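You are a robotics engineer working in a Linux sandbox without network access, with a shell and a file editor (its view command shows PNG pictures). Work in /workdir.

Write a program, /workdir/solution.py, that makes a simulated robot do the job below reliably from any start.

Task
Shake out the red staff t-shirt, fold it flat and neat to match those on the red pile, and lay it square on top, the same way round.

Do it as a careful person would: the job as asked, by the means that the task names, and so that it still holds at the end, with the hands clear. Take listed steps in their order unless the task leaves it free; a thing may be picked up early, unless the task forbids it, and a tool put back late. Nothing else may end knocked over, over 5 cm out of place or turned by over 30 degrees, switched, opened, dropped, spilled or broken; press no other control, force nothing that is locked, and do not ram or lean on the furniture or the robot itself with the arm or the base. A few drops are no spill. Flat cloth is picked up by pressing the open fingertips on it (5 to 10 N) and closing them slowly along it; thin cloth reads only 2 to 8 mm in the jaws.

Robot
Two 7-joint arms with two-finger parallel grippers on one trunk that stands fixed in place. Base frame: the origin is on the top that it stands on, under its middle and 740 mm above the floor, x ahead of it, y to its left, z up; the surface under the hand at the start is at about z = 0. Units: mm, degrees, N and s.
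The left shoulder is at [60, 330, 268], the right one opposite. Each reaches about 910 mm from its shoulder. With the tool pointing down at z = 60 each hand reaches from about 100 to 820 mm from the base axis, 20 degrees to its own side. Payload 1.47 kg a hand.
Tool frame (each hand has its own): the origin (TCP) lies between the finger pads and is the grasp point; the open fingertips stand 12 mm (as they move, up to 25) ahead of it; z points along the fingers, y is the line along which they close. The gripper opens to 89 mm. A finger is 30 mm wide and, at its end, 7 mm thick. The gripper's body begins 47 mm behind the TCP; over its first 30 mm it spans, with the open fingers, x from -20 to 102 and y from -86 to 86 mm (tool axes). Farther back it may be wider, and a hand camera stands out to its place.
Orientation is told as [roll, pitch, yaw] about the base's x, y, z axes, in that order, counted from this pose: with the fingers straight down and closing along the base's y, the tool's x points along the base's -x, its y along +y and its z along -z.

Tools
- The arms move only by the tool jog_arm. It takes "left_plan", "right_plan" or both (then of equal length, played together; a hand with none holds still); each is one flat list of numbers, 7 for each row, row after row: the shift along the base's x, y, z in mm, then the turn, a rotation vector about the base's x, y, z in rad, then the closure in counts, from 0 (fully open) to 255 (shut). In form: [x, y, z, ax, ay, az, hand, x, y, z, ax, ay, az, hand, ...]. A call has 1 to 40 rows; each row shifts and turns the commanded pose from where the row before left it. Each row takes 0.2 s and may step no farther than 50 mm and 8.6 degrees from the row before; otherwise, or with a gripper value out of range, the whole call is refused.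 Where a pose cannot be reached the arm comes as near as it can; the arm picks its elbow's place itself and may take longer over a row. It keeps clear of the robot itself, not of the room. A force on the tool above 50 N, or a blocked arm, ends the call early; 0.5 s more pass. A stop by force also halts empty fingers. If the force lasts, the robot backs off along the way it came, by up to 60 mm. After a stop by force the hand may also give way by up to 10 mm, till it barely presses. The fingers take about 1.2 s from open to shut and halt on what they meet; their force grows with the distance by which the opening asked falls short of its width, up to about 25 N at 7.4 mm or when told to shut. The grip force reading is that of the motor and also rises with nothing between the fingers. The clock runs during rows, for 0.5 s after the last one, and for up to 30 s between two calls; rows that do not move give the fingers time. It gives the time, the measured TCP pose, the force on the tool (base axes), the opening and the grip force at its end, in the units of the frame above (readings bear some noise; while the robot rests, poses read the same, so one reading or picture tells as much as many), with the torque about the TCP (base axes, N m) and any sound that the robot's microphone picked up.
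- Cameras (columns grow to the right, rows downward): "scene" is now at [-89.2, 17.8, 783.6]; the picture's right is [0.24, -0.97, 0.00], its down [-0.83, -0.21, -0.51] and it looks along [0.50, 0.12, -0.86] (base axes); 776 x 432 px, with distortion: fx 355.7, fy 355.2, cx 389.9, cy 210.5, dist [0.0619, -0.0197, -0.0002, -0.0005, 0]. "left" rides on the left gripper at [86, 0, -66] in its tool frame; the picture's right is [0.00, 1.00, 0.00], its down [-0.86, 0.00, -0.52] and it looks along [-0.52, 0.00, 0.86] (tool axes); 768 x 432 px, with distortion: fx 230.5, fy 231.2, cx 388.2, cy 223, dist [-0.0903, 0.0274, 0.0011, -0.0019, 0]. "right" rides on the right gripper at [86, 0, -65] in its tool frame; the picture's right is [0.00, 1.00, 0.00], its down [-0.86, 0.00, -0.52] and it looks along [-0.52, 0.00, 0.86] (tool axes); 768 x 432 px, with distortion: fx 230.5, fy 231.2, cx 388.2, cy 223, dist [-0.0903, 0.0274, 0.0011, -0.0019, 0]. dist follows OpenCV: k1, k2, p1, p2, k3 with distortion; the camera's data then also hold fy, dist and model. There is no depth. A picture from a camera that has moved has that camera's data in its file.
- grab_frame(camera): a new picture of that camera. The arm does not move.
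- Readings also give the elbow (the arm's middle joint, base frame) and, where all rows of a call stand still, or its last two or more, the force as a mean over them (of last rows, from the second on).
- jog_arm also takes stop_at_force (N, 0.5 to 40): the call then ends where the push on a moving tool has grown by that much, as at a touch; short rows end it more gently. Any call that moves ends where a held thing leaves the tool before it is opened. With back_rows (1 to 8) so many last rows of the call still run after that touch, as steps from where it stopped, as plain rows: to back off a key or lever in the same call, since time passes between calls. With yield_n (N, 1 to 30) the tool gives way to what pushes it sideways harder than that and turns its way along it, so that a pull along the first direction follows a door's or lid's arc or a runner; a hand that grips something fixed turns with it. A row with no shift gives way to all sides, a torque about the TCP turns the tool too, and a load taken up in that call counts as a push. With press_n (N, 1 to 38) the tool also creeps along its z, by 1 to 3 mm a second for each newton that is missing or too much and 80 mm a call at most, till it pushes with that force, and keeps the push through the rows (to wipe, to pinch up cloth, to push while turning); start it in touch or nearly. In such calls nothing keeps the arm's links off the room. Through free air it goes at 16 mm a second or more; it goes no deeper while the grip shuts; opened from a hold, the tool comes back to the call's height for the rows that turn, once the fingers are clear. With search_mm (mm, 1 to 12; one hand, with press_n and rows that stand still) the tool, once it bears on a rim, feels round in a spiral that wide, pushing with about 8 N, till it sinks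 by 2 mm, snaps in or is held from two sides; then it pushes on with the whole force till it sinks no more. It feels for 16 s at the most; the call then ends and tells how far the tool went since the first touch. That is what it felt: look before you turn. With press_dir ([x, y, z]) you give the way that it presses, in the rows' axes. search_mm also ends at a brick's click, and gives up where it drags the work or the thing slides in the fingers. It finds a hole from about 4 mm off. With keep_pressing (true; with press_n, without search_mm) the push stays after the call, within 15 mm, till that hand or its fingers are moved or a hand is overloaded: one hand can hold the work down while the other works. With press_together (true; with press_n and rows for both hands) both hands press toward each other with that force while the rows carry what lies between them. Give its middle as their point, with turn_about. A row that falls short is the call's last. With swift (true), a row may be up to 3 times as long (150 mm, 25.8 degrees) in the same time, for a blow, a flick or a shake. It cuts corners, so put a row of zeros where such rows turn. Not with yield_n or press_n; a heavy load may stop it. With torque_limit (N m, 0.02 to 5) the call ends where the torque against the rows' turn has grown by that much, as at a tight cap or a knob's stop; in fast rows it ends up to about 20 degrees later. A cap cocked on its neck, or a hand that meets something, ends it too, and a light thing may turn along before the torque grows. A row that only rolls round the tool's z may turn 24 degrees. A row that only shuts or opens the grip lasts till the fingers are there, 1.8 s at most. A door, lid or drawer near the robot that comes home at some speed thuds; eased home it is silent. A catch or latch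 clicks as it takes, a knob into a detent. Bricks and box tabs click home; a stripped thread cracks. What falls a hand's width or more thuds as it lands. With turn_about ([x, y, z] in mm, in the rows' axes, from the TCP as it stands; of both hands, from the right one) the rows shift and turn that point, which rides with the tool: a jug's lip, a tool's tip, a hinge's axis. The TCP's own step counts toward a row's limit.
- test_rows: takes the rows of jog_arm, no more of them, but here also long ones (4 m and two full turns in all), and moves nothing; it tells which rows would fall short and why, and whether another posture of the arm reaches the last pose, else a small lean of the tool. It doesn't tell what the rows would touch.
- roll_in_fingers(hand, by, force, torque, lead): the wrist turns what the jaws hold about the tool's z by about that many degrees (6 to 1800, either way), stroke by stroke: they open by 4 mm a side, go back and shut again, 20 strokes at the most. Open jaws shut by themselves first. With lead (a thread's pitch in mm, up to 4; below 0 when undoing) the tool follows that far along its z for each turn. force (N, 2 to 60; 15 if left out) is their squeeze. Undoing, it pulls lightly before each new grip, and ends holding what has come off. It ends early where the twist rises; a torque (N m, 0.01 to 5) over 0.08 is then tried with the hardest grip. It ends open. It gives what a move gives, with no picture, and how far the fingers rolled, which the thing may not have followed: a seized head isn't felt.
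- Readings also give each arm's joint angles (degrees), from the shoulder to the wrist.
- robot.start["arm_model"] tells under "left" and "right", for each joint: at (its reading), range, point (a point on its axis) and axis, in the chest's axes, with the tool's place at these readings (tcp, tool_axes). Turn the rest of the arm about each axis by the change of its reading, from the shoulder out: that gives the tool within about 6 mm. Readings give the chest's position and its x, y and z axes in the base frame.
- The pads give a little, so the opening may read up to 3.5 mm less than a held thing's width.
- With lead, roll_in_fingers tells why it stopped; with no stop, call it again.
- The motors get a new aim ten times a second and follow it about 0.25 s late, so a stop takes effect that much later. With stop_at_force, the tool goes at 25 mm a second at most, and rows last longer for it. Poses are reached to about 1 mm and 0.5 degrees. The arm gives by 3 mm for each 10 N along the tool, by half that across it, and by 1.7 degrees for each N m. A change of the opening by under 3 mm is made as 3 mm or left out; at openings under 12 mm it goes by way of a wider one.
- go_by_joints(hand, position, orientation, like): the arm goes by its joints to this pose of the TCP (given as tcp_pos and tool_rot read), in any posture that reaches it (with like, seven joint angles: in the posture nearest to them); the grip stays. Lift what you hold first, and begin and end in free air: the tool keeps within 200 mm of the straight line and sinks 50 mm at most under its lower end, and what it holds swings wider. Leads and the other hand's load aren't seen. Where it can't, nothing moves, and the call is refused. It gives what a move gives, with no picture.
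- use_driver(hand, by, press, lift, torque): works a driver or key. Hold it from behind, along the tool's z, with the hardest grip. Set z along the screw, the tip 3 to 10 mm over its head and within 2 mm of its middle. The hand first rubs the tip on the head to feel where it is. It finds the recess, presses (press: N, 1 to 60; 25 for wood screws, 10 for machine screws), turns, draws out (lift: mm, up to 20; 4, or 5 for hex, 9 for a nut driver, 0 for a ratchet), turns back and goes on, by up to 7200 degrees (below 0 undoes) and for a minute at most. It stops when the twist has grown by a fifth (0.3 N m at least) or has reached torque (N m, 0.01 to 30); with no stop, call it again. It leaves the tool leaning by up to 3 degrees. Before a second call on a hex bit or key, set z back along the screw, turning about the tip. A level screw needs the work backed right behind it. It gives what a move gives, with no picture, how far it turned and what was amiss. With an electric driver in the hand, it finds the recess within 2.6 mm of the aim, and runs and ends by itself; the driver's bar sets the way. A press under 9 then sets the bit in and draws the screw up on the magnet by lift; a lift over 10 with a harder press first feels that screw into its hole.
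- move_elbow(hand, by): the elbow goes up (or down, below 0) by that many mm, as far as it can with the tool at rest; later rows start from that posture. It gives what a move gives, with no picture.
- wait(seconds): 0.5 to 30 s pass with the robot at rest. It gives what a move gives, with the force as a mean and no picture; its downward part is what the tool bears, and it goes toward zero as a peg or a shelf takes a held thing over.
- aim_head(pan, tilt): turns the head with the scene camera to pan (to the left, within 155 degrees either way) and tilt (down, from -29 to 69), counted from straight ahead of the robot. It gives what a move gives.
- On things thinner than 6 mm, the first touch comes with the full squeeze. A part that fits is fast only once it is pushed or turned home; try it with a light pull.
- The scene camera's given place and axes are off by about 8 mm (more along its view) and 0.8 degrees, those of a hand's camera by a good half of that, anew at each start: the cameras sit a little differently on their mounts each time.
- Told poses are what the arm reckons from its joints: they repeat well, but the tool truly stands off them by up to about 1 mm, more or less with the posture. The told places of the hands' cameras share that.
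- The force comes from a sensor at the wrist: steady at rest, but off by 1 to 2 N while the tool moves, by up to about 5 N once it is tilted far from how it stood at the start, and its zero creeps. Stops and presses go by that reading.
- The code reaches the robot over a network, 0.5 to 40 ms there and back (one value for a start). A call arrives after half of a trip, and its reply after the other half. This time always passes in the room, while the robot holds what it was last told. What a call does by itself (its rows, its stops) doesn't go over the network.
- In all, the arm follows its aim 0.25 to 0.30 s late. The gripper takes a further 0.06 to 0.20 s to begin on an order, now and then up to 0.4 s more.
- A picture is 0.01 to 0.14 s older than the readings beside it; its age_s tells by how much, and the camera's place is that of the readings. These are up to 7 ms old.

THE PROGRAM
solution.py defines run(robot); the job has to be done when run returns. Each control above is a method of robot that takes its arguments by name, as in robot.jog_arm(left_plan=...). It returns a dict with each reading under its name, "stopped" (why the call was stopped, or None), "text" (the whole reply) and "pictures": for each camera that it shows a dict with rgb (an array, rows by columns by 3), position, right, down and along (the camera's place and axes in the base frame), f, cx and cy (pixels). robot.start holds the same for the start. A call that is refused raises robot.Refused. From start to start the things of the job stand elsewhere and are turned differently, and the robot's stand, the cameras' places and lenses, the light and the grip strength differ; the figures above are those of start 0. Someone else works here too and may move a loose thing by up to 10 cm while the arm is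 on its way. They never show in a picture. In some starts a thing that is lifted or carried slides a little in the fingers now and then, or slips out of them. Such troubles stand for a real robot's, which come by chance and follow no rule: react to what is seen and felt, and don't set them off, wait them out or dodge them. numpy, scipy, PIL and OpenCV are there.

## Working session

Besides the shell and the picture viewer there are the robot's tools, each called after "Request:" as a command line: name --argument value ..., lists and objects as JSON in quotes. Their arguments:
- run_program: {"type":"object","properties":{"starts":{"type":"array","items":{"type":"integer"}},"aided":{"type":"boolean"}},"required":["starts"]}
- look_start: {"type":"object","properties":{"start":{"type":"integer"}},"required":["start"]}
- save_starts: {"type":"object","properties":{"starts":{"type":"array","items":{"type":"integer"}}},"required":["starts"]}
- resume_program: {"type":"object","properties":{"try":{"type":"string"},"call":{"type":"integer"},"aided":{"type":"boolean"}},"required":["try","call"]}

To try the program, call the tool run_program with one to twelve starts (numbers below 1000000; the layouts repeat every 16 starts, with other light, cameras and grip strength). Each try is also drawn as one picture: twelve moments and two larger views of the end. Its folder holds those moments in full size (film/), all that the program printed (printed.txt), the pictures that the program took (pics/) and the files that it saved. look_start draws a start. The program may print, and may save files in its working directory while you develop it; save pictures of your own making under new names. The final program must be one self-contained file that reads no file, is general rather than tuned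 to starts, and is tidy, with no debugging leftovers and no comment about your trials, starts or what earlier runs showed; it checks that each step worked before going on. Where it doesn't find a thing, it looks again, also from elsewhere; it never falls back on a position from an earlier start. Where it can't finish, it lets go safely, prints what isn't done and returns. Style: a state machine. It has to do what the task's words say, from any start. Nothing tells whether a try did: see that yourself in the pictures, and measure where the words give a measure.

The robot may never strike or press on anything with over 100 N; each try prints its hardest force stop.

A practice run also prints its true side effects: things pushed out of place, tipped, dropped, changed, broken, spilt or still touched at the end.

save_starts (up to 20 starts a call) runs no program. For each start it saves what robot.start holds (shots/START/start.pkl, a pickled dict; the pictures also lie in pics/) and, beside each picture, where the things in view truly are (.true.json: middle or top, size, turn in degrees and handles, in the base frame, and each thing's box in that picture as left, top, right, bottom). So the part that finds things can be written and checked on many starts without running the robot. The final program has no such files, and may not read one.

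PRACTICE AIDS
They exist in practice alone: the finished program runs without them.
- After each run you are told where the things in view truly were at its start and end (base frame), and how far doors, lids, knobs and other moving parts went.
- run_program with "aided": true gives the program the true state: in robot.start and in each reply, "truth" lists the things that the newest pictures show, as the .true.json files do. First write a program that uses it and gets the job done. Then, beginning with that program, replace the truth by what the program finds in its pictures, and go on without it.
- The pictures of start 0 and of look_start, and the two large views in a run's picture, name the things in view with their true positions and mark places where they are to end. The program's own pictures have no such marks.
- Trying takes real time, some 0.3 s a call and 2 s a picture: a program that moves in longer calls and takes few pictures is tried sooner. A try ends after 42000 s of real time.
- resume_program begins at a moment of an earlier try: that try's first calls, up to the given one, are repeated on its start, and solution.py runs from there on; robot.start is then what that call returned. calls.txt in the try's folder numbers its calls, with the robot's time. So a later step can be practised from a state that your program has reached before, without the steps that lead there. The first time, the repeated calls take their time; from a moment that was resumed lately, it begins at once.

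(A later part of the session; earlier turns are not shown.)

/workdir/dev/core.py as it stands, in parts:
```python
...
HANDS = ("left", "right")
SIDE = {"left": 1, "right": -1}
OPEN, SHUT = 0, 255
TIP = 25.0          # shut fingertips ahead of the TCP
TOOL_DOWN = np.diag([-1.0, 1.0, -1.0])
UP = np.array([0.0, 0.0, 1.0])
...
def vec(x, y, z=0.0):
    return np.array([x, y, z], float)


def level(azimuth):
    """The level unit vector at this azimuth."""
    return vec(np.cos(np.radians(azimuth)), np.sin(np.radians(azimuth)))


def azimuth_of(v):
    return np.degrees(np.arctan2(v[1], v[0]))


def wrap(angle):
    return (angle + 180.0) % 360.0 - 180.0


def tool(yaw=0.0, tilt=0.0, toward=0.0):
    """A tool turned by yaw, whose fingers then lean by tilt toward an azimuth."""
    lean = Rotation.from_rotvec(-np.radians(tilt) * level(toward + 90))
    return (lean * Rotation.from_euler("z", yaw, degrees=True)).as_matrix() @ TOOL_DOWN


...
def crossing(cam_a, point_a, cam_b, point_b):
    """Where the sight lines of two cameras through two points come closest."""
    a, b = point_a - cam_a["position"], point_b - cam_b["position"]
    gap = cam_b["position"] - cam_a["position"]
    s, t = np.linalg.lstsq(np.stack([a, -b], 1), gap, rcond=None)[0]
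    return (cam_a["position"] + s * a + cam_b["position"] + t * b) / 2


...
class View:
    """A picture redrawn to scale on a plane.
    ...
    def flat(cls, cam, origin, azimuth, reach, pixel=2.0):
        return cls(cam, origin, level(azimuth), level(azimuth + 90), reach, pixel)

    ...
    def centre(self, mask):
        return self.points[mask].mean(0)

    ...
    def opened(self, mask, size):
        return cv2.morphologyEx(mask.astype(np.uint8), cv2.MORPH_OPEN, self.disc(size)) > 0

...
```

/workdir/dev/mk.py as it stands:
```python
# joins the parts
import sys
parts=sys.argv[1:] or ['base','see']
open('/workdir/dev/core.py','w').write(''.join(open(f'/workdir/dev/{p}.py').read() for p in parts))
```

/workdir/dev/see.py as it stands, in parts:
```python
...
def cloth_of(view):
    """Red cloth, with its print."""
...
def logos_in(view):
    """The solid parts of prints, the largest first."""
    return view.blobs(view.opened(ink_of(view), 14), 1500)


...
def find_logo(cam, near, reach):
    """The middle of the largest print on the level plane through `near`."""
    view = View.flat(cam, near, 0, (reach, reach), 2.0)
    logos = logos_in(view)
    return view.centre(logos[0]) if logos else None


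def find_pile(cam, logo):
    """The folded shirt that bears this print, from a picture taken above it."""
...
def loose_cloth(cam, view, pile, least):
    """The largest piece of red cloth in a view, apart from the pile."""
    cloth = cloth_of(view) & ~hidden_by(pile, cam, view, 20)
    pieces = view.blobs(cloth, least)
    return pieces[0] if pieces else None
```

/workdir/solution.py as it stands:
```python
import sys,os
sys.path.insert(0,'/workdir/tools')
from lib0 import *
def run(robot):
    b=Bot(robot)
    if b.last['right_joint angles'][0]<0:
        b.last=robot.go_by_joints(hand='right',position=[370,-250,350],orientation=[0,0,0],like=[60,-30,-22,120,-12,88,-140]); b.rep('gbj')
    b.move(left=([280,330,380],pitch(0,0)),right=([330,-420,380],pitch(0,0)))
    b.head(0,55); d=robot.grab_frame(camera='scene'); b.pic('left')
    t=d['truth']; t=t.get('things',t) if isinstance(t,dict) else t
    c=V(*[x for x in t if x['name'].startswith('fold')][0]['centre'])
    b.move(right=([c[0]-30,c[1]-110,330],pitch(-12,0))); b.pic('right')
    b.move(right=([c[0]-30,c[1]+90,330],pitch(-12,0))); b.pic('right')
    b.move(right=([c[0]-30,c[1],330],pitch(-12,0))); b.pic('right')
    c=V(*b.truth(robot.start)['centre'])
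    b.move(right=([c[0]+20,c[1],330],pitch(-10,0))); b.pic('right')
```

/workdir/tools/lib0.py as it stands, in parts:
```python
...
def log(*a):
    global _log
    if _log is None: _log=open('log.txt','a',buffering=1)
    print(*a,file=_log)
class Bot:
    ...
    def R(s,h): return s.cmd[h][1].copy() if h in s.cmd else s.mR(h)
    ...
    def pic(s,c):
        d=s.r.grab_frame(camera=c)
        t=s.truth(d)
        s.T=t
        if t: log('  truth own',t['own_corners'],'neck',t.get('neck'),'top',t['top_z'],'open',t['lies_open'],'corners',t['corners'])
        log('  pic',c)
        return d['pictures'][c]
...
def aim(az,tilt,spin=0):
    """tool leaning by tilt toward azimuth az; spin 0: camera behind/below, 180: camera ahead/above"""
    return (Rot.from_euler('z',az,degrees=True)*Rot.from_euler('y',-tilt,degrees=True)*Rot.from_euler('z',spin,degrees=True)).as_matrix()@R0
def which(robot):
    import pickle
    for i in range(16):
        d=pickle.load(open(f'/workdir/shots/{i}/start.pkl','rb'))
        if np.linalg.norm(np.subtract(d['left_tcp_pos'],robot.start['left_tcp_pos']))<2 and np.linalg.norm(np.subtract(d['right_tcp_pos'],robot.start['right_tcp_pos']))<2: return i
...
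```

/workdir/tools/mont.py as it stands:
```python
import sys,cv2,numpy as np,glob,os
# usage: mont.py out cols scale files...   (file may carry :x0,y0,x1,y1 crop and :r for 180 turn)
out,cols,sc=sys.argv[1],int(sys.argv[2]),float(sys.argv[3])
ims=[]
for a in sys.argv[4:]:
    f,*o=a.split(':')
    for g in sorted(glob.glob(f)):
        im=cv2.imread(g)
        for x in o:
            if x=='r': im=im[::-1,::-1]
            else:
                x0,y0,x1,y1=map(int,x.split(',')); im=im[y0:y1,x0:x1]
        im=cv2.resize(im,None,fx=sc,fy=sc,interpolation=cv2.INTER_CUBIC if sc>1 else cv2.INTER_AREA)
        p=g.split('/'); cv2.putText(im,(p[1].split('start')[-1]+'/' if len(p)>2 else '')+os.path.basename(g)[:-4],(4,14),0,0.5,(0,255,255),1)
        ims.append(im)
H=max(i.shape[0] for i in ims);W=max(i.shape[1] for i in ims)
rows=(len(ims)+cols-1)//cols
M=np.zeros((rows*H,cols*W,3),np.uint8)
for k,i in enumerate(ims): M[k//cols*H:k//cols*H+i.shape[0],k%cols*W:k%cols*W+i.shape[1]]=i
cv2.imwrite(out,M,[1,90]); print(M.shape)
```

View /workdir/viz/a.jpg

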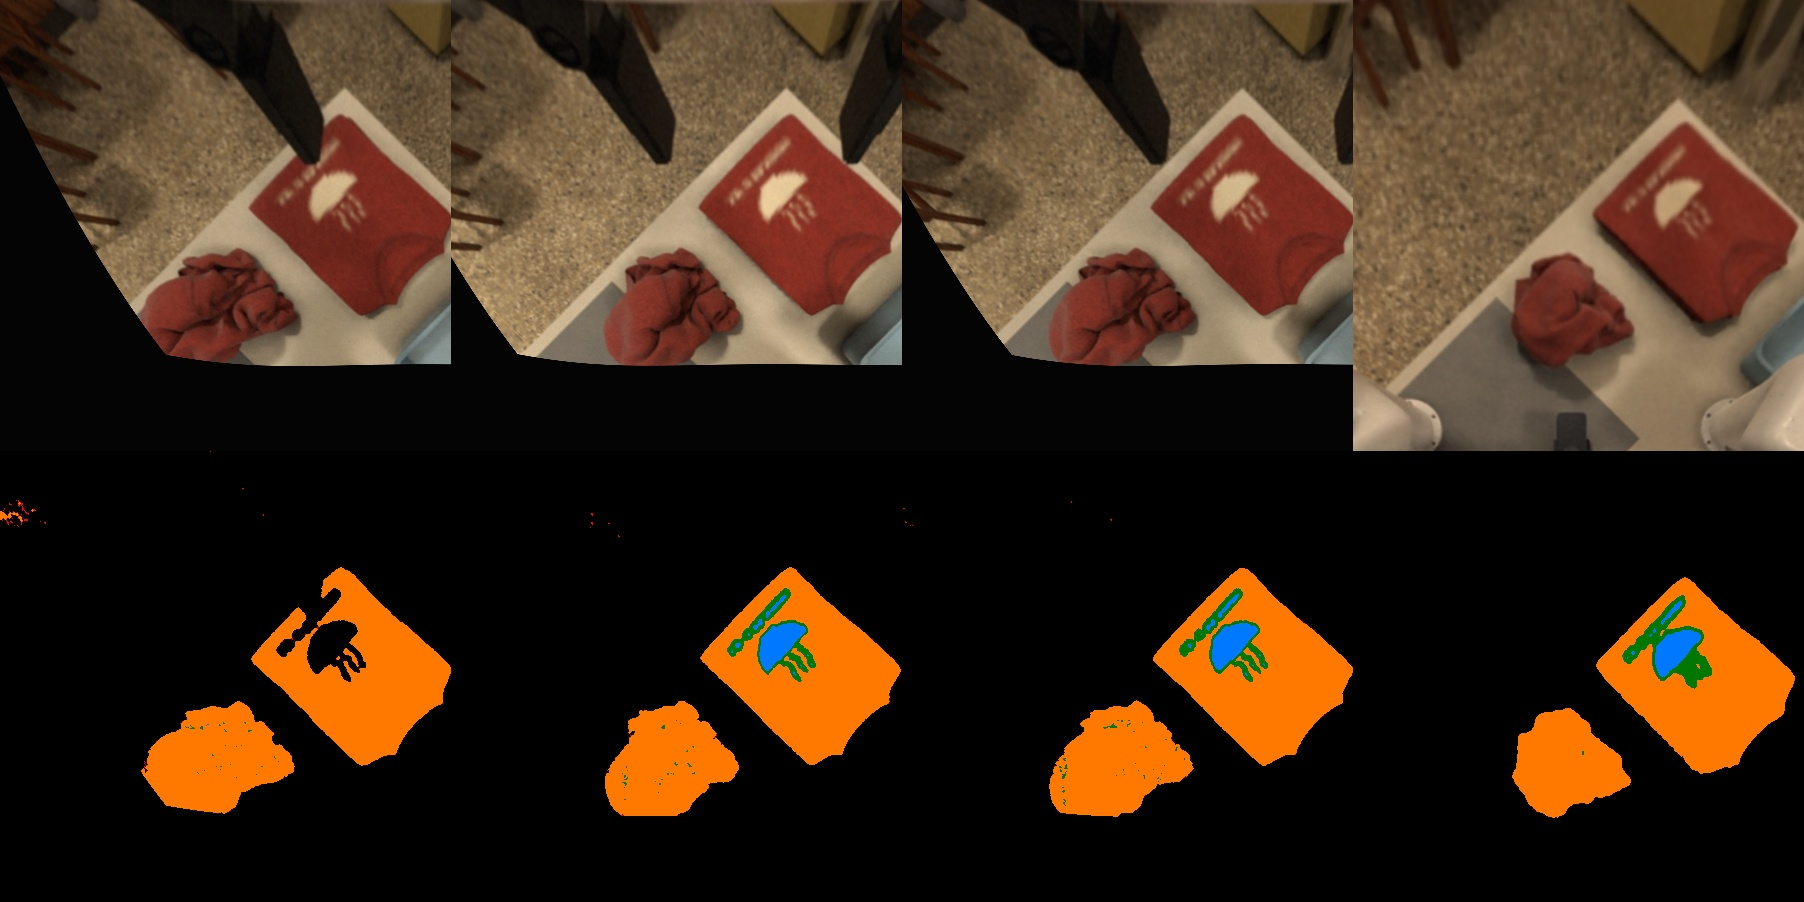

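```bash
cd /workdir; cat >> dev/see.py <<'EOF'


def find_tip(view, cloth, outward, near=None, within=70):
    """The point of the cloth farthest along `outward`, and the azimuth from it into the cloth."""
    points = view.points[view.opened(cloth, 8)]
    options = points
    if near is not None:
        options = points[np.linalg.norm(points - near, axis=1) < within]
    if len(options) == 0:
        return None
    reach = options @ level(outward)
    tip = options[reach > reach.max() - 4].mean(0)
    body = points[np.linalg.norm(points - tip, axis=1) < 55].mean(0)
    return tip, azimuth_of(body - tip)


def hangs_open(cam, left, right):
    """How much of the space under the two hands the cloth fills, and its print if that shows."""
    view = View(cam, (left + right) / 2 - 330 * UP, UP, level(azimuth_of(left - right)), (330, 330), 3.0)
    half = np.linalg.norm(left - right) / 2
    under = (np.abs(view.t) < half - 50) & (view.s > -170) & (view.s < 250)
    fill = (cloth_of(view) & under).sum() / under.sum()
    logos = [view.centre(b) - view.origin for b in logos_in(view)]
    logos = [p for p in logos if abs(p @ view.aside) < 70 and p[2] > -190]
    return fill, bool(logos)
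EOF
cat > dev/arms.py <<'EOF'


# ------------------------------------------------------------------ motion

class Setback(Exception):
    """A step did not work; the shirt has to be taken up afresh."""


@dataclass
class Pose:
    """A waypoint of one hand. What is left out stays as it is."""
    pos: np.ndarray = None
    rot: np.ndarray = None
    grip: int = None


class Arms:
    """Moves the hands through waypoints and keeps the latest readings."""

    def __init__(self, robot):
        self.robot = robot
        self.now = robot.start
        self.aim = {h: self.measured(h) for h in HANDS}
        self.grip = {h: int(np.clip(255 * (1 - self.width(h) / 89), 0, 255)) for h in HANDS}

    def measured(self, hand):
        rot = Rotation.from_euler("xyz", self.now[hand + "_tool_rot"], degrees=True).as_matrix()
        return np.array(self.now[hand + "_tcp_pos"], float), rot @ TOOL_DOWN

    def pos(self, hand):
        return self.aim[hand][0].copy()

    def width(self, hand):
        return self.now[hand + "_width"]

    def force(self, hand):
        return np.array(self.now[hand + "_force"], float)

    def holds(self, hand):
        return self.grip[hand] == SHUT and self.width(hand) > 0.6

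    def look(self, camera):
        return self.robot.grab_frame(camera=camera)["pictures"][camera]

    def look_ahead(self, pan, tilt):
        if np.abs(np.subtract(self.now["head pan, tilt"], (pan, tilt))).max() > 1:
            self.now = self.robot.aim_head(pan=pan, tilt=tilt)
        return self.look("scene")

    def legs(self, hand, path):
        """The shift, turn and closure of each leg of a path, and the pose at its end."""
        (pos, rot), grip, legs = self.aim[hand], self.grip[hand], []
        for pose in path:
            to_pos = pos if pose.pos is None else pose.pos
            to_rot = rot if pose.rot is None else pose.rot
            grip = grip if pose.grip is None else pose.grip
            legs.append((to_pos - pos, Rotation.from_matrix(to_rot @ rot.T).as_rotvec(), grip))
            pos, rot = to_pos, to_rot
        return legs, (pos, rot)

    def move(self, paths, step=48.0, turn=8.4, rows=1, **options):
        """Plays the hands' paths together, leg by leg. True if they arrived."""
        plans = {h: self.legs(h, p if isinstance(p, list) else [p]) for h, p in paths.items()}
        counts = np.max([[max(np.linalg.norm(shift) / step, np.degrees(np.linalg.norm(swing)) / turn)
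                          for shift, swing, _ in legs] for legs, _ in plans.values()], 0)
        counts = np.maximum(np.ceil(counts), rows).astype(int)
        table = {h: [[*(shift / n), *(swing / n), grip]
                     for (shift, swing, grip), n in zip(legs, counts) for _ in range(n)]
                 for h, (legs, _) in plans.items()}
        for first in range(0, counts.sum(), 40):
            chunk = {h + "_plan": [float(x) for row in table[h][first:first + 40] for x in row] for h in table}
            self.now = self.robot.jog_arm(**chunk, **options)
            if self.now["stopped"]:
                break
        arrived = not self.now["stopped"]
        for hand, (legs, end) in plans.items():
            self.grip[hand] = legs[-1][2]
            pos, rot = self.measured(hand)
            off = (np.linalg.norm(pos - end[0]) > 12
                   or Rotation.from_matrix(rot @ end[1].T).magnitude() > np.radians(5))
            pressed = "press_n" in options
            self.aim[hand] = (pos, rot) if off or pressed or self.now["stopped"] else end
            arrived = arrived and (pressed or not off)
        return arrived

    def carry(self, paths, **options):
        """Moves with the cloth, and makes sure that it is still held."""
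        held = [h for h in HANDS if self.holds(h)]
        arrived = self.move(paths, **options)
        if any(self.grip[h] == SHUT and not self.holds(h) for h in held):
            raise Setback("the shirt slipped out of the fingers")
        return arrived

    def pinch(self, hands):
        """Presses the open fingertips on flat cloth and closes them along it."""
        self.move({h: [Pose(), Pose(grip=SHUT)] for h in hands}, rows=[4, 1], press_n=6)
        return all(self.holds(h) for h in hands)

    def set_posture(self, hand, pos, like):
        self.now = self.robot.go_by_joints(hand=hand, position=list(pos), orientation=[0, 0, 0], like=like)
        self.aim[hand] = self.measured(hand)
EOF
cat > dev/job.py <<'EOF'


# ----------------------------------------------------------------- the job

PARK = {"left": vec(280, 330, 380), "right": vec(330, -420, 380)}
ELBOW_OUT = [50, -45, -25, 122, -18, 100, -150]
TABLE_GAZE = (0, 55)
CURTAIN_GAZE = (0, 33)
BEFORE_PINCH = 26.0     # height of the TCP at which open fingertips are about to touch flat cloth


class Job:
    """Each state is a method that returns the next state."""

    def __init__(self, robot):
        self.arms = Arms(robot)
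        self.pile = None
        self.span = None
        self.corner_tries = 0

    def both(self, waypoints, **options):
        """Carries the shirt along waypoints(hand, side)."""
        return self.arms.carry({h: waypoints(h, SIDE[h]) for h in HANDS}, **options)

    def park(self):
        self.arms.move({h: Pose(PARK[h], tool(), OPEN) for h in HANDS})

    def survey(self):
        arms = self.arms
        for hand in HANDS:
            if abs(arms.now[hand + "_joint angles"][0] - ELBOW_OUT[0]) > 50:
                arms.set_posture(hand, PARK[hand], ELBOW_OUT)
        self.park()
        logo = find_logo(arms.look_ahead(*TABLE_GAZE), vec(450, -50, 30), 500)
        cams = []
        for aside in (90, -90):
            arms.move({"right": Pose(vec(logo[0] - 70, logo[1] - 55 + aside, 390), tool(0, -4))})
            cams.append(arms.look("right"))
        seen = [find_logo(cam, logo, 180) for cam in cams]
        logo = crossing(cams[0], seen[0], cams[1], seen[1])
        self.pile = find_pile(cams[1], logo)
        return self.grab

    def find_heap(self, cam):
        view = View.flat(cam, vec(380, 0, 55), 0, (300, 400), 3.0)
        heap = loose_cloth(cam, view, self.pile, 8000)
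        return None if heap is None else view.centre(heap)

    def grab(self):
        """Takes the heap by its top, on the side away from the pile."""
        arms = self.arms
        heap = self.find_heap(arms.look_ahead(*TABLE_GAZE))
        for height in (118, 90, 60, BEFORE_PINCH):
            arms.move({"right": Pose(vec(heap[0], heap[1], 300), tool(0, -5), OPEN)})
            heap = self.find_heap(arms.look("right"))
            spot = heap + 55 * level(azimuth_of(heap - self.pile.centre) - 10)
            arms.move({"right": [Pose(vec(*spot[:2], 200), tool()), Pose(vec(*spot[:2], height)), Pose(grip=SHUT)]})
            if arms.holds("right"):
                return self.first_corner
        raise Setback("the heap could not be gripped")

    def take_tip(self, hand, tip, inward):
        """Looks closely at a tip of the cloth that lies on the table, and pinches it."""
        arms = self.arms
        for _ in range(2):
            rot = tool(np.clip(wrap(inward), -35, 35))
            arms.carry({hand: Pose(tip + 20 * level(inward) + 120 * UP, rot, 70)})
            view = View.flat(arms.look(hand), tip, 0, (130, 130), 1.5)
            found = find_tip(view, cloth_of(view), inward + 180, tip)
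            if found is None:
                break
            tip, inward = found
            spot = vec(*(tip + 22 * level(inward))[:2], BEFORE_PINCH)
            arms.carry({hand: [Pose(spot + 40 * UP, tool(np.clip(wrap(inward), -35, 35))), Pose(spot)]})
            if arms.pinch([hand]):
                return tip
        raise Setback("a corner could not be pinched")

    def trailing_tip(self, heading):
        """The end of the cloth that was laid down along this heading."""
        cam = self.arms.look_ahead(*TABLE_GAZE)
        view = View.flat(cam, vec(330, 0, 5), 0, (210, 230), 2.0)
        cloth = loose_cloth(cam, view, self.pile, 2000)
        found = None if cloth is None else find_tip(view, cloth, heading + 180)
        if found is None:
            raise Setback("no corner came to lie on the table")
        return found[0], heading + np.clip(wrap(found[1] - heading), -25, 25)

    def first_corner(self):
        """The shirt hangs from one hand. Its lowest tip, a corner of the hem, goes to the other."""
        arms, heading = self.arms, -40
        start = vec(195, 70, 720)
        end = start + 400 * level(heading) - 380 * UP
        arms.carry({"right": [Pose(vec(290, 50, 450)), Pose(vec(250, 50, 720), tool(0, 55, 45)),
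                              Pose(start, tool(0, 55, 60)), Pose(), Pose(end, tool(0, 10, 45)),
                              Pose(end + 40 * level(heading))]}, rows=[1, 1, 1, 2, 1, 1])
        tip = self.take_tip("left", *self.trailing_tip(heading))
        held = arms.pos("right")
        self.span = np.linalg.norm((held - tip)[:2]) + held[2] - 110
        self.corner_tries = 0
        return self.second_corner

    def second_corner(self):
        """The shirt hangs stretched between the hands. The right one changes over to its lowest tip."""
        arms, span = self.arms, self.span
        top = 900 - 0.7 * span
        aside = {"left": 0.44 * span, "right": -0.56 * span}
        raised = {"left": 0, "right": 50}
        if arms.pos("left")[2] < 100:
            arms.carry({"left": Pose(vec(300, 100, 250)), "right": Pose(vec(400, -250, 480))})
        self.both(lambda h, s: [Pose(vec(x, aside[h], z + raised[h]), tool(0, tilt)) for x, z, tilt in
                                ((240, top, 0), (190, top, 0), (490, top - 285, 0), (520, top - 285, 0))])
        tip = self.trailing_tip(0)
        drop = self.pile.at(0, 0, 100)
        arms.carry({"right": [Pose(drop), Pose(grip=60), Pose(drop + vec(-40, 0, 130))]})
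        self.take_tip("right", *tip)
        self.corner_tries += 1
        return self.shake_out

    def stretch(self, least, most):
        """Parts the hands until the cloth between them is taut. Gives their distance."""
        arms = self.arms
        pull = lambda: (arms.force("right") - arms.force("left"))[1] / 2
        slack, span = pull(), least
        while span < most and pull() - slack < 3:
            step = 25 if span < 450 else 35
            span += step
            self.both(lambda h, s: Pose(arms.pos(h) + vec(0, s * step / 2)))
        return span

    def shake_out(self):
        """Holds the shirt up, shakes it, and sees whether it hangs by its hem."""
        arms = self.arms
        arms.carry({"left": [Pose(vec(400, 220, 350), tool(40, 10)), Pose(vec(330, 185, 760), tool(70, 55))],
                    "right": [Pose(vec(330, -130, 350), tool(-40, 10)), Pose(vec(330, -185, 760), tool(-70, 55))]})
        self.span = self.stretch(370, 700)
        if self.span < 500:
            up = {h: arms.pos(h) for h in HANDS}
            self.both(lambda h, s: [Pose(up[h] - 110 * UP), Pose(), Pose(up[h]), Pose()] * 2, step=150, swift=True)
            fill, front = hangs_open(arms.look_ahead(*CURTAIN_GAZE), up["left"], up["right"])
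            print("hang", self.span, round(fill, 2), front)
            if fill > 0.9 and front:
                return self.spread_top
        if self.corner_tries >= 3:
            raise Setback("the shirt would not hang open")
        return self.second_corner

    def spread_top(self):
        """Lays the upper half of the shirt on the table, face up, with the collar toward the robot."""
        arms, heading, half = self.arms, -12, self.span / 2 - 8
        start = vec(205, -5)

        def over(s, ahead, z, tilt):
            return Pose(start + ahead * level(heading) + s * half * level(heading + 90) + z * UP,
                        tool(heading + 70 * s, tilt))
        self.both(lambda h, s: [over(s, 0, 700, 45), over(s, 30, 620, 35), over(s, 360, 350, 20), over(s, 300, 130, 0)])
        arms.move({h: [Pose(grip=80), Pose(arms.pos(h) + vec(-20, 50 * SIDE[h], 150), grip=OPEN)] for h in HANDS})
        return self.take_shoulders
EOF
cat > dev/exp.py <<'EOF'
"""dev wrapper: logging, truth"""
import sys,time
sys.path[:0]=['/workdir/tools']
import numpy as np
from lib0 import log,which,aim,lean
class Spy:
    def __init__(s,r): s.r=r; s.start=r.start; s.T=None; s.t=0; s.npic=3
    def __getattr__(s,n):
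        f=getattr(s.r,n)
        def g(**k):
            d=f(**k)
            if n=='grab_frame':
                t=d.get('truth') or []
                t=t.get('things',t) if isinstance(t,dict) else t
                t=[x for x in t if x['name'].startswith('red')]
                if t: s.T=t=t[0]; log('  pic',k['camera'],'own',np.array(t['own_corners']).astype(int).tolist(),'neck',np.array(t['neck']).astype(int).tolist(),'top',t['top_z'],'corners',np.array(t['corners']).astype(int).tolist())
                else: log('  pic',k['camera'])
            elif n!='test_rows':
                s.t=d['time']; I=lambda x:[int(round(v)) for v in x]
                log(f"{n[:3]} t={d['time']}",*[f"{h[0].upper()}{I(d[h+'_tcp_pos'])}{I(d[h+'_tool_rot'])} F{d[h+'_force']} w{d[h+'_width']}" for h in('left','right')],d['stopped'] or '')
                last=d['text'].splitlines()[-1]
                if 'short' in last or 'reach' in last: log('   !!',last[:300])
            return d
        return g
def drive(job,state,most=30):
    for _ in range(most):
        if state is None: break
        log('==',state.__name__)
        try: state=state()
        except Exception as e:
            import traceback; log(traceback.format_exc()); print('END in',state.__name__,repr(e)); break
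EOF
python dev/mk.py base see arms job; cp dev/core.py solution.py; cat >> solution.py <<'EOF'

import sys; sys.path.insert(0,'/workdir/dev')
from exp import *
VAR={0:(120,0,130,0),1:(120,0,130,30),2:(135,0,130,0),3:(135,0,122,0),4:(105,10,130,0),5:(135,10,130,30),6:(150,0,130,0),7:(120,10,122,30),9:(120,0,136,0),10:(135,0,136,30),11:(105,0,130,30),12:(135,0,130,0)}
def edge_on(view,cloth,p,axis):
    ss=np.arange(-90,120.); P=p+ss[:,None]*level(axis)
    i=((P-view.origin)@view.ahead-view.s[0,0])/view.pixel; j=((P-view.origin)@view.aside-view.t[0,0])/view.pixel
    m=cloth[i.round().astype(int).clip(0,cloth.shape[0]-1),j.round().astype(int).clip(0,cloth.shape[1]-1)]
    return P[np.argmax(np.convolve(m,np.ones(15),'valid')>=15)]
def tw(s,front,tau,conv):
    return aim(front+180+s*tau,90+conv,180*s)
def ori(az,tilt,total): return aim(az,tilt,total-az)
class X(Job):
    def take_shoulders(self):
        arms=self.arms; tau,conv,p,ft=self.var
        cam=arms.look_ahead(0,58); neck=np.array(arms.robot.T['neck']); neck[2]=5
        logo=find_logo(cam,neck+vec(230,-40),150); axis=azimuth_of(logo-neck) if logo is not None else -12
        arms.move({'left':Pose(neck+vec(50,0,260),tool(0,-8),120)}); arms.look('left')
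        arms.move({h:Pose(neck+SIDE[h]*p*level(axis+90)+40*level(axis)+150*UP,tool(axis),120) for h in HANDS})
        spots={}
        for h in HANDS:
            v=View.flat(arms.look(h),neck,0,(200,250),1.5)
            spots[h]=edge_on(v,cloth_of(v),neck+SIDE[h]*p*level(axis+90),axis)+20*level(axis); spots[h][2]=BEFORE_PINCH
        log('axis',axis,spots)
        arms.move({h:[Pose(spots[h]+40*UP),Pose(spots[h])] for h in HANDS})
        if not arms.pinch(HANDS): raise Setback('shoulders')
        return self.fold
    def fold(self):
        arms=self.arms; tau,conv,p,ft=self.var; half=p-25
        def hang(s,z,R,x=340): return Pose(vec(x,s*half,z)-TIP*R[:,2],R)
        self.both(lambda h,s:[hang(s,280,tool(30*s,20,-90*s),300),hang(s,550,tw(s,0,90,-25)),hang(s,720,tw(s,0,90,0)),Pose()],rows=[1,1,1,2])
        arms.look_ahead(0,35)
        if self.study:
            for t,c in ((135,0),(135,20)):
                self.both(lambda h,s:[hang(s,720,tw(s,0,t,c)),Pose()],rows=[1,2]); arms.look('scene')
        self.both(lambda h,s:[hang(s,720,tw(s,0,tau,conv)),Pose()],rows=[1,2]); arms.look('scene')
        Lh=607; pile=self.pile; f=pile.azimuth-180
        def at(s,sv,z,R): return Pose(pile.at(sv,s*half,z)-TIP*R[:,2],R)
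        T=lambda s: tw(s,f,tau if s>0 else max(tau,130),conv)
        self.both(lambda h,s:[at(s,100,Lh+25,T(s)),Pose()],rows=[1,3]); arms.look_ahead(-22,48)
        self.both(lambda h,s:[at(s,100,Lh,T(s)),at(s,-20,Lh-120,T(s))]); arms.look('scene')
        self.both(lambda h,s:[at(s,-180,Lh-290,ori(-44,55,136) if s>0 else ori(40,55,-44))]); arms.look('scene')
        self.both(lambda h,s:[at(s,-30,165,ori(-44,35,100) if s>0 else ori(60,25,-15))]); arms.look('scene')
        self.both(lambda h,s:[at(s,122,25,ori(f-90*s,ft,f+40*s))]); arms.look('scene')
        arms.move({h:[Pose(grip=120),Pose(arms.pos(h)+150*UP)] for h in HANDS})
        arms.move({'left':Pose(PARK['left'],tool(),OPEN),'right':Pose(vec(pile.centre[0]-20,pile.centre[1],390),tool(0,-4),OPEN)})
        arms.look('right'); T=arms.robot.T
        q=lambda P:[int((np.array(P)-pile.centre)@level(a)) for a in(pile.azimuth,pile.azimuth-90)]
        print(self.var,'corners',[q(c) for c in T['corners']],'neck',q(T['neck']),'top',T['top_z'],'hem',[q(c) for c in T['own_corners']])
def run(robot):
    job=X(Spy(robot)); i=which(robot); job.var=VAR[i]; job.study=i in(0,2,4,9,10)
    drive(job,job.survey); print(job.pile)
EOF
python -c "
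import runpy; runpy.run_path('solution.py')"
```

```text
(no output)
```

Request:
run_program --starts '[0,1,2,3,4,5,6,7,9,10,11,12]' --aided true

```text
start 0: the program ran to its end; ended at 107 s after 62 calls; force stops 0; side effects: staff shirt is still touched; picture: runs/012_start0/film.png
truly, at the start (base frame, mm): red staff t-shirt middle [350.0, 86.0, 46.0], its own corners (two of the hem, then the upper outer ends) [[355.0, -21.0, 2.0], [357.0, 16.0, 1.0], [428.0, 18.0, 30.0], [416.0, 12.0, 4.0]], the middle of its top edge [344.0, 148.0, 80.0], 12% lying open; folded staff t-shirt middle [538.0, -194.0, 29.0], turned 136.0 degrees; folded staff t-shirt middle [537.0, -201.0, 9.0], turned 134.0 degrees
truly, at the end (base frame, mm): red staff t-shirt middle [368.0, -36.0, 690.0], its own corners (two of the hem, then the upper outer ends) [[320.0, 74.0, 753.0], [330.0, 171.0, 649.0], [351.0, -242.0, 748.0], [387.0, -133.0, 494.0]], the middle of its top edge [355.0, -149.0, 505.0], 12% lying open
hang 470 0.56 False
hang 445 0.35 False
END in shake_out Setback('the shirt would not hang open')
Pile(centre=array([ 543.3480835 , -200.01577759,   16.86317958]), azimuth=225.7639045715332, length=352.8997802734375, width=276.39764404296875, logo=array([ 596.21353661, -144.67425516,   16.86317958]))

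start 1: the program ran to its end; ended at 114 s after 63 calls; force stops 0; side effects: none; picture: runs/012_start1/film.png
truly, at the start (base frame, mm): red staff t-shirt middle [433.0, 37.0, 46.0], its own corners (two of the hem, then the upper outer ends) [[473.0, -62.0, 2.0], [463.0, -27.0, 1.0], [530.0, -2.0, 30.0], [519.0, -12.0, 4.0]], the middle of its top edge [406.0, 94.0, 79.0], 12% lying open; folded staff t-shirt middle [574.0, -229.0, 29.0], turned 136.0 degrees; folded staff t-shirt middle [573.0, -236.0, 9.0], turned 134.0 degrees; laundry basket middle [322.0, -499.0, 45.0], turned 135.0 degrees
truly, at the end (base frame, mm): red staff t-shirt middle [558.0, -228.0, 51.0], its own corners (two of the hem, then the upper outer ends) [[481.0, -372.0, 52.0], [378.0, -197.0, 1.0], [538.0, -134.0, 44.0], [685.0, -281.0, 48.0]], the middle of its top edge [502.0, -300.0, 78.0], 29% lying open; folded staff t-shirt middle [574.0, -229.0, 29.0], turned 136.0 degrees
hang 395 1.0 True
(120, 0, 130, 30) corners [[146, 177], [151, -134], [-100, -178], [-113, 187]] neck [97, -3] top 88.0 hem [[163, -39], [112, 157], [-45, 88], [-45, -119]]
Pile(centre=array([ 568.48297119, -228.60671997,   26.50055186]), azimuth=225.00000762939453, length=353.19976806640625, width=277.8929443359375, logo=array([ 621.60800113, -172.48176089,   26.50055186]))

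start 2: the program ran to its end; ended at 35 s after 20 calls; force stops 0; side effects: staff shirt is still touched; picture: runs/012_start2/film.png
truly, at the start (base frame, mm): red staff t-shirt middle [337.0, 5.0, 46.0], its own corners (two of the hem, then the upper outer ends) [[350.0, -101.0, 2.0], [349.0, -64.0, 1.0], [420.0, -58.0, 30.0], [408.0, -65.0, 4.0]], the middle of its top edge [327.0, 66.0, 80.0], 12% lying open; folded staff t-shirt middle [538.0, -265.0, 29.0], turned 136.0 degrees; folded staff t-shirt middle [537.0, -272.0, 9.0], turned 134.0 degrees
truly, at the end (base frame, mm): red staff t-shirt middle [265.0, 296.0, 292.0], its own corners (two of the hem, then the upper outer ends) [[292.0, 459.0, 194.0], [233.0, 276.0, 483.0], [227.0, 234.0, 527.0], [340.0, 320.0, -10.0]], the middle of its top edge [339.0, 356.0, 253.0], 9% lying open
END in second_corner Setback('no corner came to lie on the table')
Pile(centre=array([ 539.3314209 , -265.84082031,   33.67346462]), azimuth=225.94694900512695, length=351.53021240234375, width=276.98736572265625, logo=array([ 592.45646582, -211.60006602,   33.67346462]))

start 3: the program ran to its end; ended at 74 s after 36 calls; force stops 1, the hardest at 62 N; side effects: staff shirt is still touched; picture: runs/012_start3/film.png
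truly, at the start (base frame, mm): red staff t-shirt middle [275.0, 6.0, 46.0], its own corners (two of the hem, then the upper outer ends) [[284.0, -100.0, 2.0], [285.0, -64.0, 1.0], [356.0, -60.0, 30.0], [343.0, -67.0, 4.0]], the middle of its top edge [268.0, 68.0, 80.0], 12% lying open; folded staff t-shirt middle [467.0, -265.0, 29.0], turned 136.0 degrees; folded staff t-shirt middle [467.0, -272.0, 9.0], turned 134.0 degrees; laundry basket middle [216.0, -534.0, 45.0], turned 135.0 degrees
truly, at the end (base frame, mm): red staff t-shirt middle [522.0, -96.0, 207.0], its own corners (two of the hem, then the upper outer ends) [[496.0, 71.0, 168.0], [507.0, 211.0, 177.0], [514.0, -244.0, 264.0], [435.0, -141.0, 40.0]], the middle of its top edge [479.0, -300.0, 119.0], 15% lying open; folded staff t-shirt middle [468.0, -264.0, 29.0], turned 136.0 degrees; folded staff t-shirt middle [467.0, -272.0, 9.0], turned 134.0 degrees
hang 445 0.31 False
END in second_corner Setback('no corner came to lie on the table')
Pile(centre=array([ 469.55383301, -266.79983521,   32.96401765]), azimuth=225.88140869140625, length=351.9017333984375, width=276.4242858886719, logo=array([ 522.82773382, -212.85333861,   32.96401765]))

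start 4: the program ran to its end; ended at 42 s after 23 calls; force stops 0; side effects: staff shirt is still touched; picture: runs/012_start4/film.png
truly, at the start (base frame, mm): red staff t-shirt middle [343.0, 74.0, 46.0], its own corners (two of the hem, then the upper outer ends) [[370.0, -29.0, 2.0], [365.0, 7.0, 1.0], [434.0, 23.0, 30.0], [423.0, 14.0, 4.0]], the middle of its top edge [325.0, 133.0, 80.0], 12% lying open; folded staff t-shirt middle [538.0, -194.0, 29.0], turned 136.0 degrees; folded staff t-shirt middle [537.0, -201.0, 9.0], turned 134.0 degrees
truly, at the end (base frame, mm): red staff t-shirt middle [514.0, -92.0, 175.0], its own corners (two of the hem, then the upper outer ends) [[506.0, 232.0, 181.0], [584.0, 226.0, 19.0], [403.0, -191.0, 45.0], [522.0, -295.0, 64.0]], the middle of its top edge [540.0, -271.0, 241.0], 15% lying open; folded staff t-shirt middle [538.0, -194.0, 29.0], turned 136.0 degrees; folded staff t-shirt middle [537.0, -201.0, 9.0], turned 134.0 degrees; laundry basket middle [286.0, -463.0, 45.0], turned 135.0 degrees
END in second_corner Setback('no corner came to lie on the table')
Pile(centre=array([ 540.4151001 , -191.29051208,   32.58361669]), azimuth=225.0, length=353.1998291015625, width=275.7716369628906, logo=array([ 593.54002511, -135.16543432,   32.58361669]))

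start 5: the program ran to its end; ended at 64 s after 34 calls; force stops 0; side effects: staff shirt is still touched; picture: runs/012_start5/film.png
truly, at the start (base frame, mm): red staff t-shirt middle [344.0, 85.0, 46.0], its own corners (two of the hem, then the upper outer ends) [[350.0, -22.0, 2.0], [352.0, 14.0, 1.0], [423.0, 17.0, 30.0], [411.0, 11.0, 4.0]], the middle of its top edge [338.0, 146.0, 80.0], 12% lying open; folded staff t-shirt middle [538.0, -194.0, 29.0], turned 136.0 degrees; folded staff t-shirt middle [537.0, -201.0, 9.0], turned 134.0 degrees
truly, at the end (base frame, mm): red staff t-shirt middle [525.0, -89.0, 211.0], its own corners (two of the hem, then the upper outer ends) [[515.0, 69.0, 186.0], [521.0, 184.0, 167.0], [547.0, -235.0, 326.0], [442.0, -110.0, 40.0]], the middle of its top edge [462.0, -264.0, 110.0], 15% lying open; folded staff t-shirt middle [538.0, -194.0, 29.0], turned 136.0 degrees; folded staff t-shirt middle [537.0, -201.0, 9.0], turned 134.0 degrees
hang 420 0.48 False
END in second_corner Setback('no corner came to lie on the table')
Pile(centre=array([ 537.11004639, -189.84313965,   30.35121263]), azimuth=225.7440643310547, length=353.62457275390625, width=276.4095153808594, logo=array([ 591.1629695 , -134.67034504,   30.35121263]))

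start 6: the program ran to its end; ended at 43 s after 22 calls; force stops 0; side effects: staff shirt is still touched; picture: runs/012_start6/film.png
truly, at the start (base frame, mm): red staff t-shirt middle [303.0, 53.0, 47.0], its own corners (two of the hem, then the upper outer ends) [[366.0, -34.0, 2.0], [347.0, -2.0, 1.0], [406.0, 39.0, 30.0], [399.0, 26.0, 4.0]], the middle of its top edge [264.0, 101.0, 81.0], 12% lying open; folded staff t-shirt middle [538.0, -194.0, 29.0], turned 136.0 degrees; folded staff t-shirt middle [537.0, -201.0, 9.0], turned 134.0 degrees
truly, at the end (base frame, mm): red staff t-shirt middle [234.0, 250.0, 205.0], its own corners (two of the hem, then the upper outer ends) [[193.0, 224.0, 494.0], [175.0, 235.0, 325.0], [226.0, 231.0, 2.0], [152.0, 369.0, 18.0]], the middle of its top edge [180.0, 90.0, 3.0], 14% lying open
END in second_corner Setback('the shirt slipped out of the fingers')
Pile(centre=array([ 541.02581787, -195.9876709 ,   26.80063552]), azimuth=225.80692672729492, length=353.1199645996094, width=276.49114990234375, logo=array([ 594.54365727, -141.5050076 ,   26.80063552]))

start 7: the program ran to its end; ended at 27 s after 12 calls; force stops 0; side effects: none; picture: runs/012_start7/film.png
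truly, at the start (base frame, mm): red staff t-shirt middle [309.0, 57.0, 46.0], its own corners (two of the hem, then the upper outer ends) [[347.0, -43.0, 2.0], [337.0, -8.0, 1.0], [405.0, 16.0, 30.0], [395.0, 6.0, 4.0]], the middle of its top edge [285.0, 114.0, 80.0], 12% lying open; folded staff t-shirt middle [538.0, -194.0, 29.0], turned 136.0 degrees; folded staff t-shirt middle [537.0, -201.0, 9.0], turned 134.0 degrees
truly, at the end (base frame, mm): red staff t-shirt middle [308.0, 62.0, 44.0], its own corners (two of the hem, then the upper outer ends) [[347.0, -43.0, 2.0], [337.0, -8.0, 1.0], [408.0, 19.0, 34.0], [394.0, 6.0, 4.0]], the middle of its top edge [280.0, 130.0, 65.0], 13% lying open; folded staff t-shirt middle [538.0, -194.0, 29.0], turned 136.0 degrees; folded staff t-shirt middle [537.0, -201.0, 9.0], turned 134.0 degrees
END in first_corner Setback('the shirt slipped out of the fingers')
Pile(centre=array([ 541.41351318, -190.95480347,   25.26760771]), azimuth=226.59113693237305, length=350.0889892578125, width=275.28240966796875, logo=array([ 595.84621555, -136.53298567,   25.26760771]))

start 9: the program ran to its end; ended at 42 s after 23 calls; force stops 0; side effects: staff shirt is still touched; picture: runs/012_start9/film.png
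truly, at the start (base frame, mm): red staff t-shirt middle [287.0, 7.0, 46.0], its own corners (two of the hem, then the upper outer ends) [[311.0, -97.0, 2.0], [307.0, -61.0, 1.0], [377.0, -46.0, 30.0], [365.0, -55.0, 4.0]], the middle of its top edge [270.0, 67.0, 80.0], 12% lying open; folded staff t-shirt middle [467.0, -265.0, 29.0], turned 136.0 degrees; folded staff t-shirt middle [467.0, -272.0, 9.0], turned 134.0 degrees; laundry basket middle [216.0, -534.0, 45.0], turned 135.0 degrees
truly, at the end (base frame, mm): red staff t-shirt middle [520.0, -86.0, 183.0], its own corners (two of the hem, then the upper outer ends) [[530.0, 228.0, 166.0], [563.0, 223.0, 151.0], [393.0, -200.0, 58.0], [518.0, -285.0, 68.0]], the middle of its top edge [524.0, -255.0, 235.0], 15% lying open; folded staff t-shirt middle [468.0, -265.0, 29.0], turned 136.0 degrees; folded staff t-shirt middle [467.0, -272.0, 9.0], turned 134.0 degrees
END in second_corner Setback('no corner came to lie on the table')
Pile(centre=array([ 468.72625732, -267.48974609,   37.67410901]), azimuth=225.85509490966797, length=353.5879211425781, width=278.30523681640625, logo=array([ 522.8539806 , -212.54754805,   37.67410901]))

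start 10: the program ran to its end; ended at 39 s after 22 calls; force stops 0; side effects: staff shirt is still touched; picture: runs/012_start10/film.png
truly, at the start (base frame, mm): red staff t-shirt middle [352.0, 38.0, 46.0], its own corners (two of the hem, then the upper outer ends) [[388.0, -63.0, 2.0], [379.0, -27.0, 1.0], [447.0, -5.0, 30.0], [436.0, -14.0, 4.0]], the middle of its top edge [328.0, 96.0, 79.0], 12% lying open; folded staff t-shirt middle [503.0, -229.0, 29.0], turned 136.0 degrees; folded staff t-shirt middle [502.0, -236.0, 9.0], turned 134.0 degrees; laundry basket middle [251.0, -499.0, 45.0], turned 135.0 degrees
truly, at the end (base frame, mm): red staff t-shirt middle [212.0, 281.0, 239.0], its own corners (two of the hem, then the upper outer ends) [[79.0, 446.0, 190.0], [164.0, 224.0, 473.0], [223.0, 234.0, 509.0], [213.0, 222.0, 33.0]], the middle of its top edge [254.0, 338.0, 138.0], 16% lying open
END in second_corner Setback('the shirt slipped out of the fingers')
Pile(centre=array([ 501.80581665, -233.41766357,   18.84861134]), azimuth=225.9093780517578, length=351.65716552734375, width=277.4876708984375, logo=array([ 556.95731991, -178.21285547,   18.84861134]))

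start 11: the program ran to its end; ended at 111 s after 60 calls; force stops 0; side effects: none; picture: runs/012_start11/film.png
truly, at the start (base frame, mm): red staff t-shirt middle [322.0, 81.0, 46.0], its own corners (two of the hem, then the upper outer ends) [[350.0, -23.0, 2.0], [344.0, 14.0, 1.0], [414.0, 30.0, 30.0], [402.0, 22.0, 4.0]], the middle of its top edge [303.0, 139.0, 80.0], 12% lying open; folded staff t-shirt middle [538.0, -194.0, 29.0], turned 136.0 degrees; folded staff t-shirt middle [537.0, -201.0, 9.0], turned 134.0 degrees; laundry basket middle [286.0, -463.0, 45.0], turned 135.0 degrees
truly, at the end (base frame, mm): red staff t-shirt middle [517.0, -200.0, 56.0], its own corners (two of the hem, then the upper outer ends) [[613.0, -317.0, 39.0], [345.0, -185.0, 17.0], [467.0, -78.0, 63.0], [523.0, -370.0, 79.0]], the middle of its top edge [474.0, -223.0, 61.0], 28% lying open; folded staff t-shirt middle [534.0, -197.0, 29.0], turned 136.0 degrees; folded staff t-shirt middle [533.0, -204.0, 9.0], turned 134.0 degrees
hang 395 0.99 True
(105, 0, 130, 30) corners [[-123, 163], [152, 175], [138, -150], [-102, -146]] neck [61, 28] top 101.0 hem [[34, -136], [122, 148], [-38, 133], [134, -107]]
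Pile(centre=array([ 537.44641113, -197.97302246,   25.01851856]), azimuth=226.54815292358398, length=352.2398681640625, width=277.50494384765625, logo=array([ 591.47632746, -143.08032502,   25.01851856]))

start 12: the program ran to its end; ended at 67 s after 36 calls; force stops 0; side effects: staff shirt is still touched; picture: runs/012_start12/film.png
truly, at the start (base frame, mm): red staff t-shirt middle [375.0, 44.0, 46.0], its own corners (two of the hem, then the upper outer ends) [[430.0, -48.0, 2.0], [415.0, -14.0, 1.0], [477.0, 21.0, 30.0], [469.0, 9.0, 4.0]], the middle of its top edge [341.0, 95.0, 80.0], 12% lying open; folded staff t-shirt middle [574.0, -229.0, 29.0], turned 136.0 degrees; folded staff t-shirt middle [573.0, -236.0, 9.0], turned 134.0 degrees
truly, at the end (base frame, mm): red staff t-shirt middle [290.0, -116.0, 456.0], its own corners (two of the hem, then the upper outer ends) [[270.0, -211.0, 669.0], [234.0, 173.0, 623.0], [283.0, -231.0, 678.0], [224.0, -251.0, 164.0]], the middle of its top edge [277.0, -275.0, 290.0], 11% lying open
hang 395 0.45 False
END in second_corner Setback('no corner came to lie on the table')
Pile(centre=array([ 565.84313965, -229.08001709,   34.07949741]), azimuth=225.0, length=351.0785217285156, width=275.77166748046875, logo=array([ 619.71811804, -173.70498765,   34.07949741]))
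```

```bash
cd /workdir
ls runs/012_start1/pics/*.png | xargs -n1 basename | tr '\n' ' '; python tools/mont.py viz/a.jpg 4 0.6 $(ls runs/012_start1/pics/*.png | tail -12) $(ls runs/012_start11/pics/*.png | tail -12)
```

```text
000_left.png 000_right.png 000_scene.png 003_scene.png 005_right.png 007_right.png 008_scene.png 010_right.png 014_right.png 019_scene.png 021_left.png 028_scene.png 032_right.png 041_scene.png 046_scene.png 048_left.png 051_left.png 052_right.png 058_scene.png 060_scene.png 064_scene.png 066_scene.png 068_scene.png 070_scene.png 072_scene.png 076_right.png (1554, 1864, 3)
```

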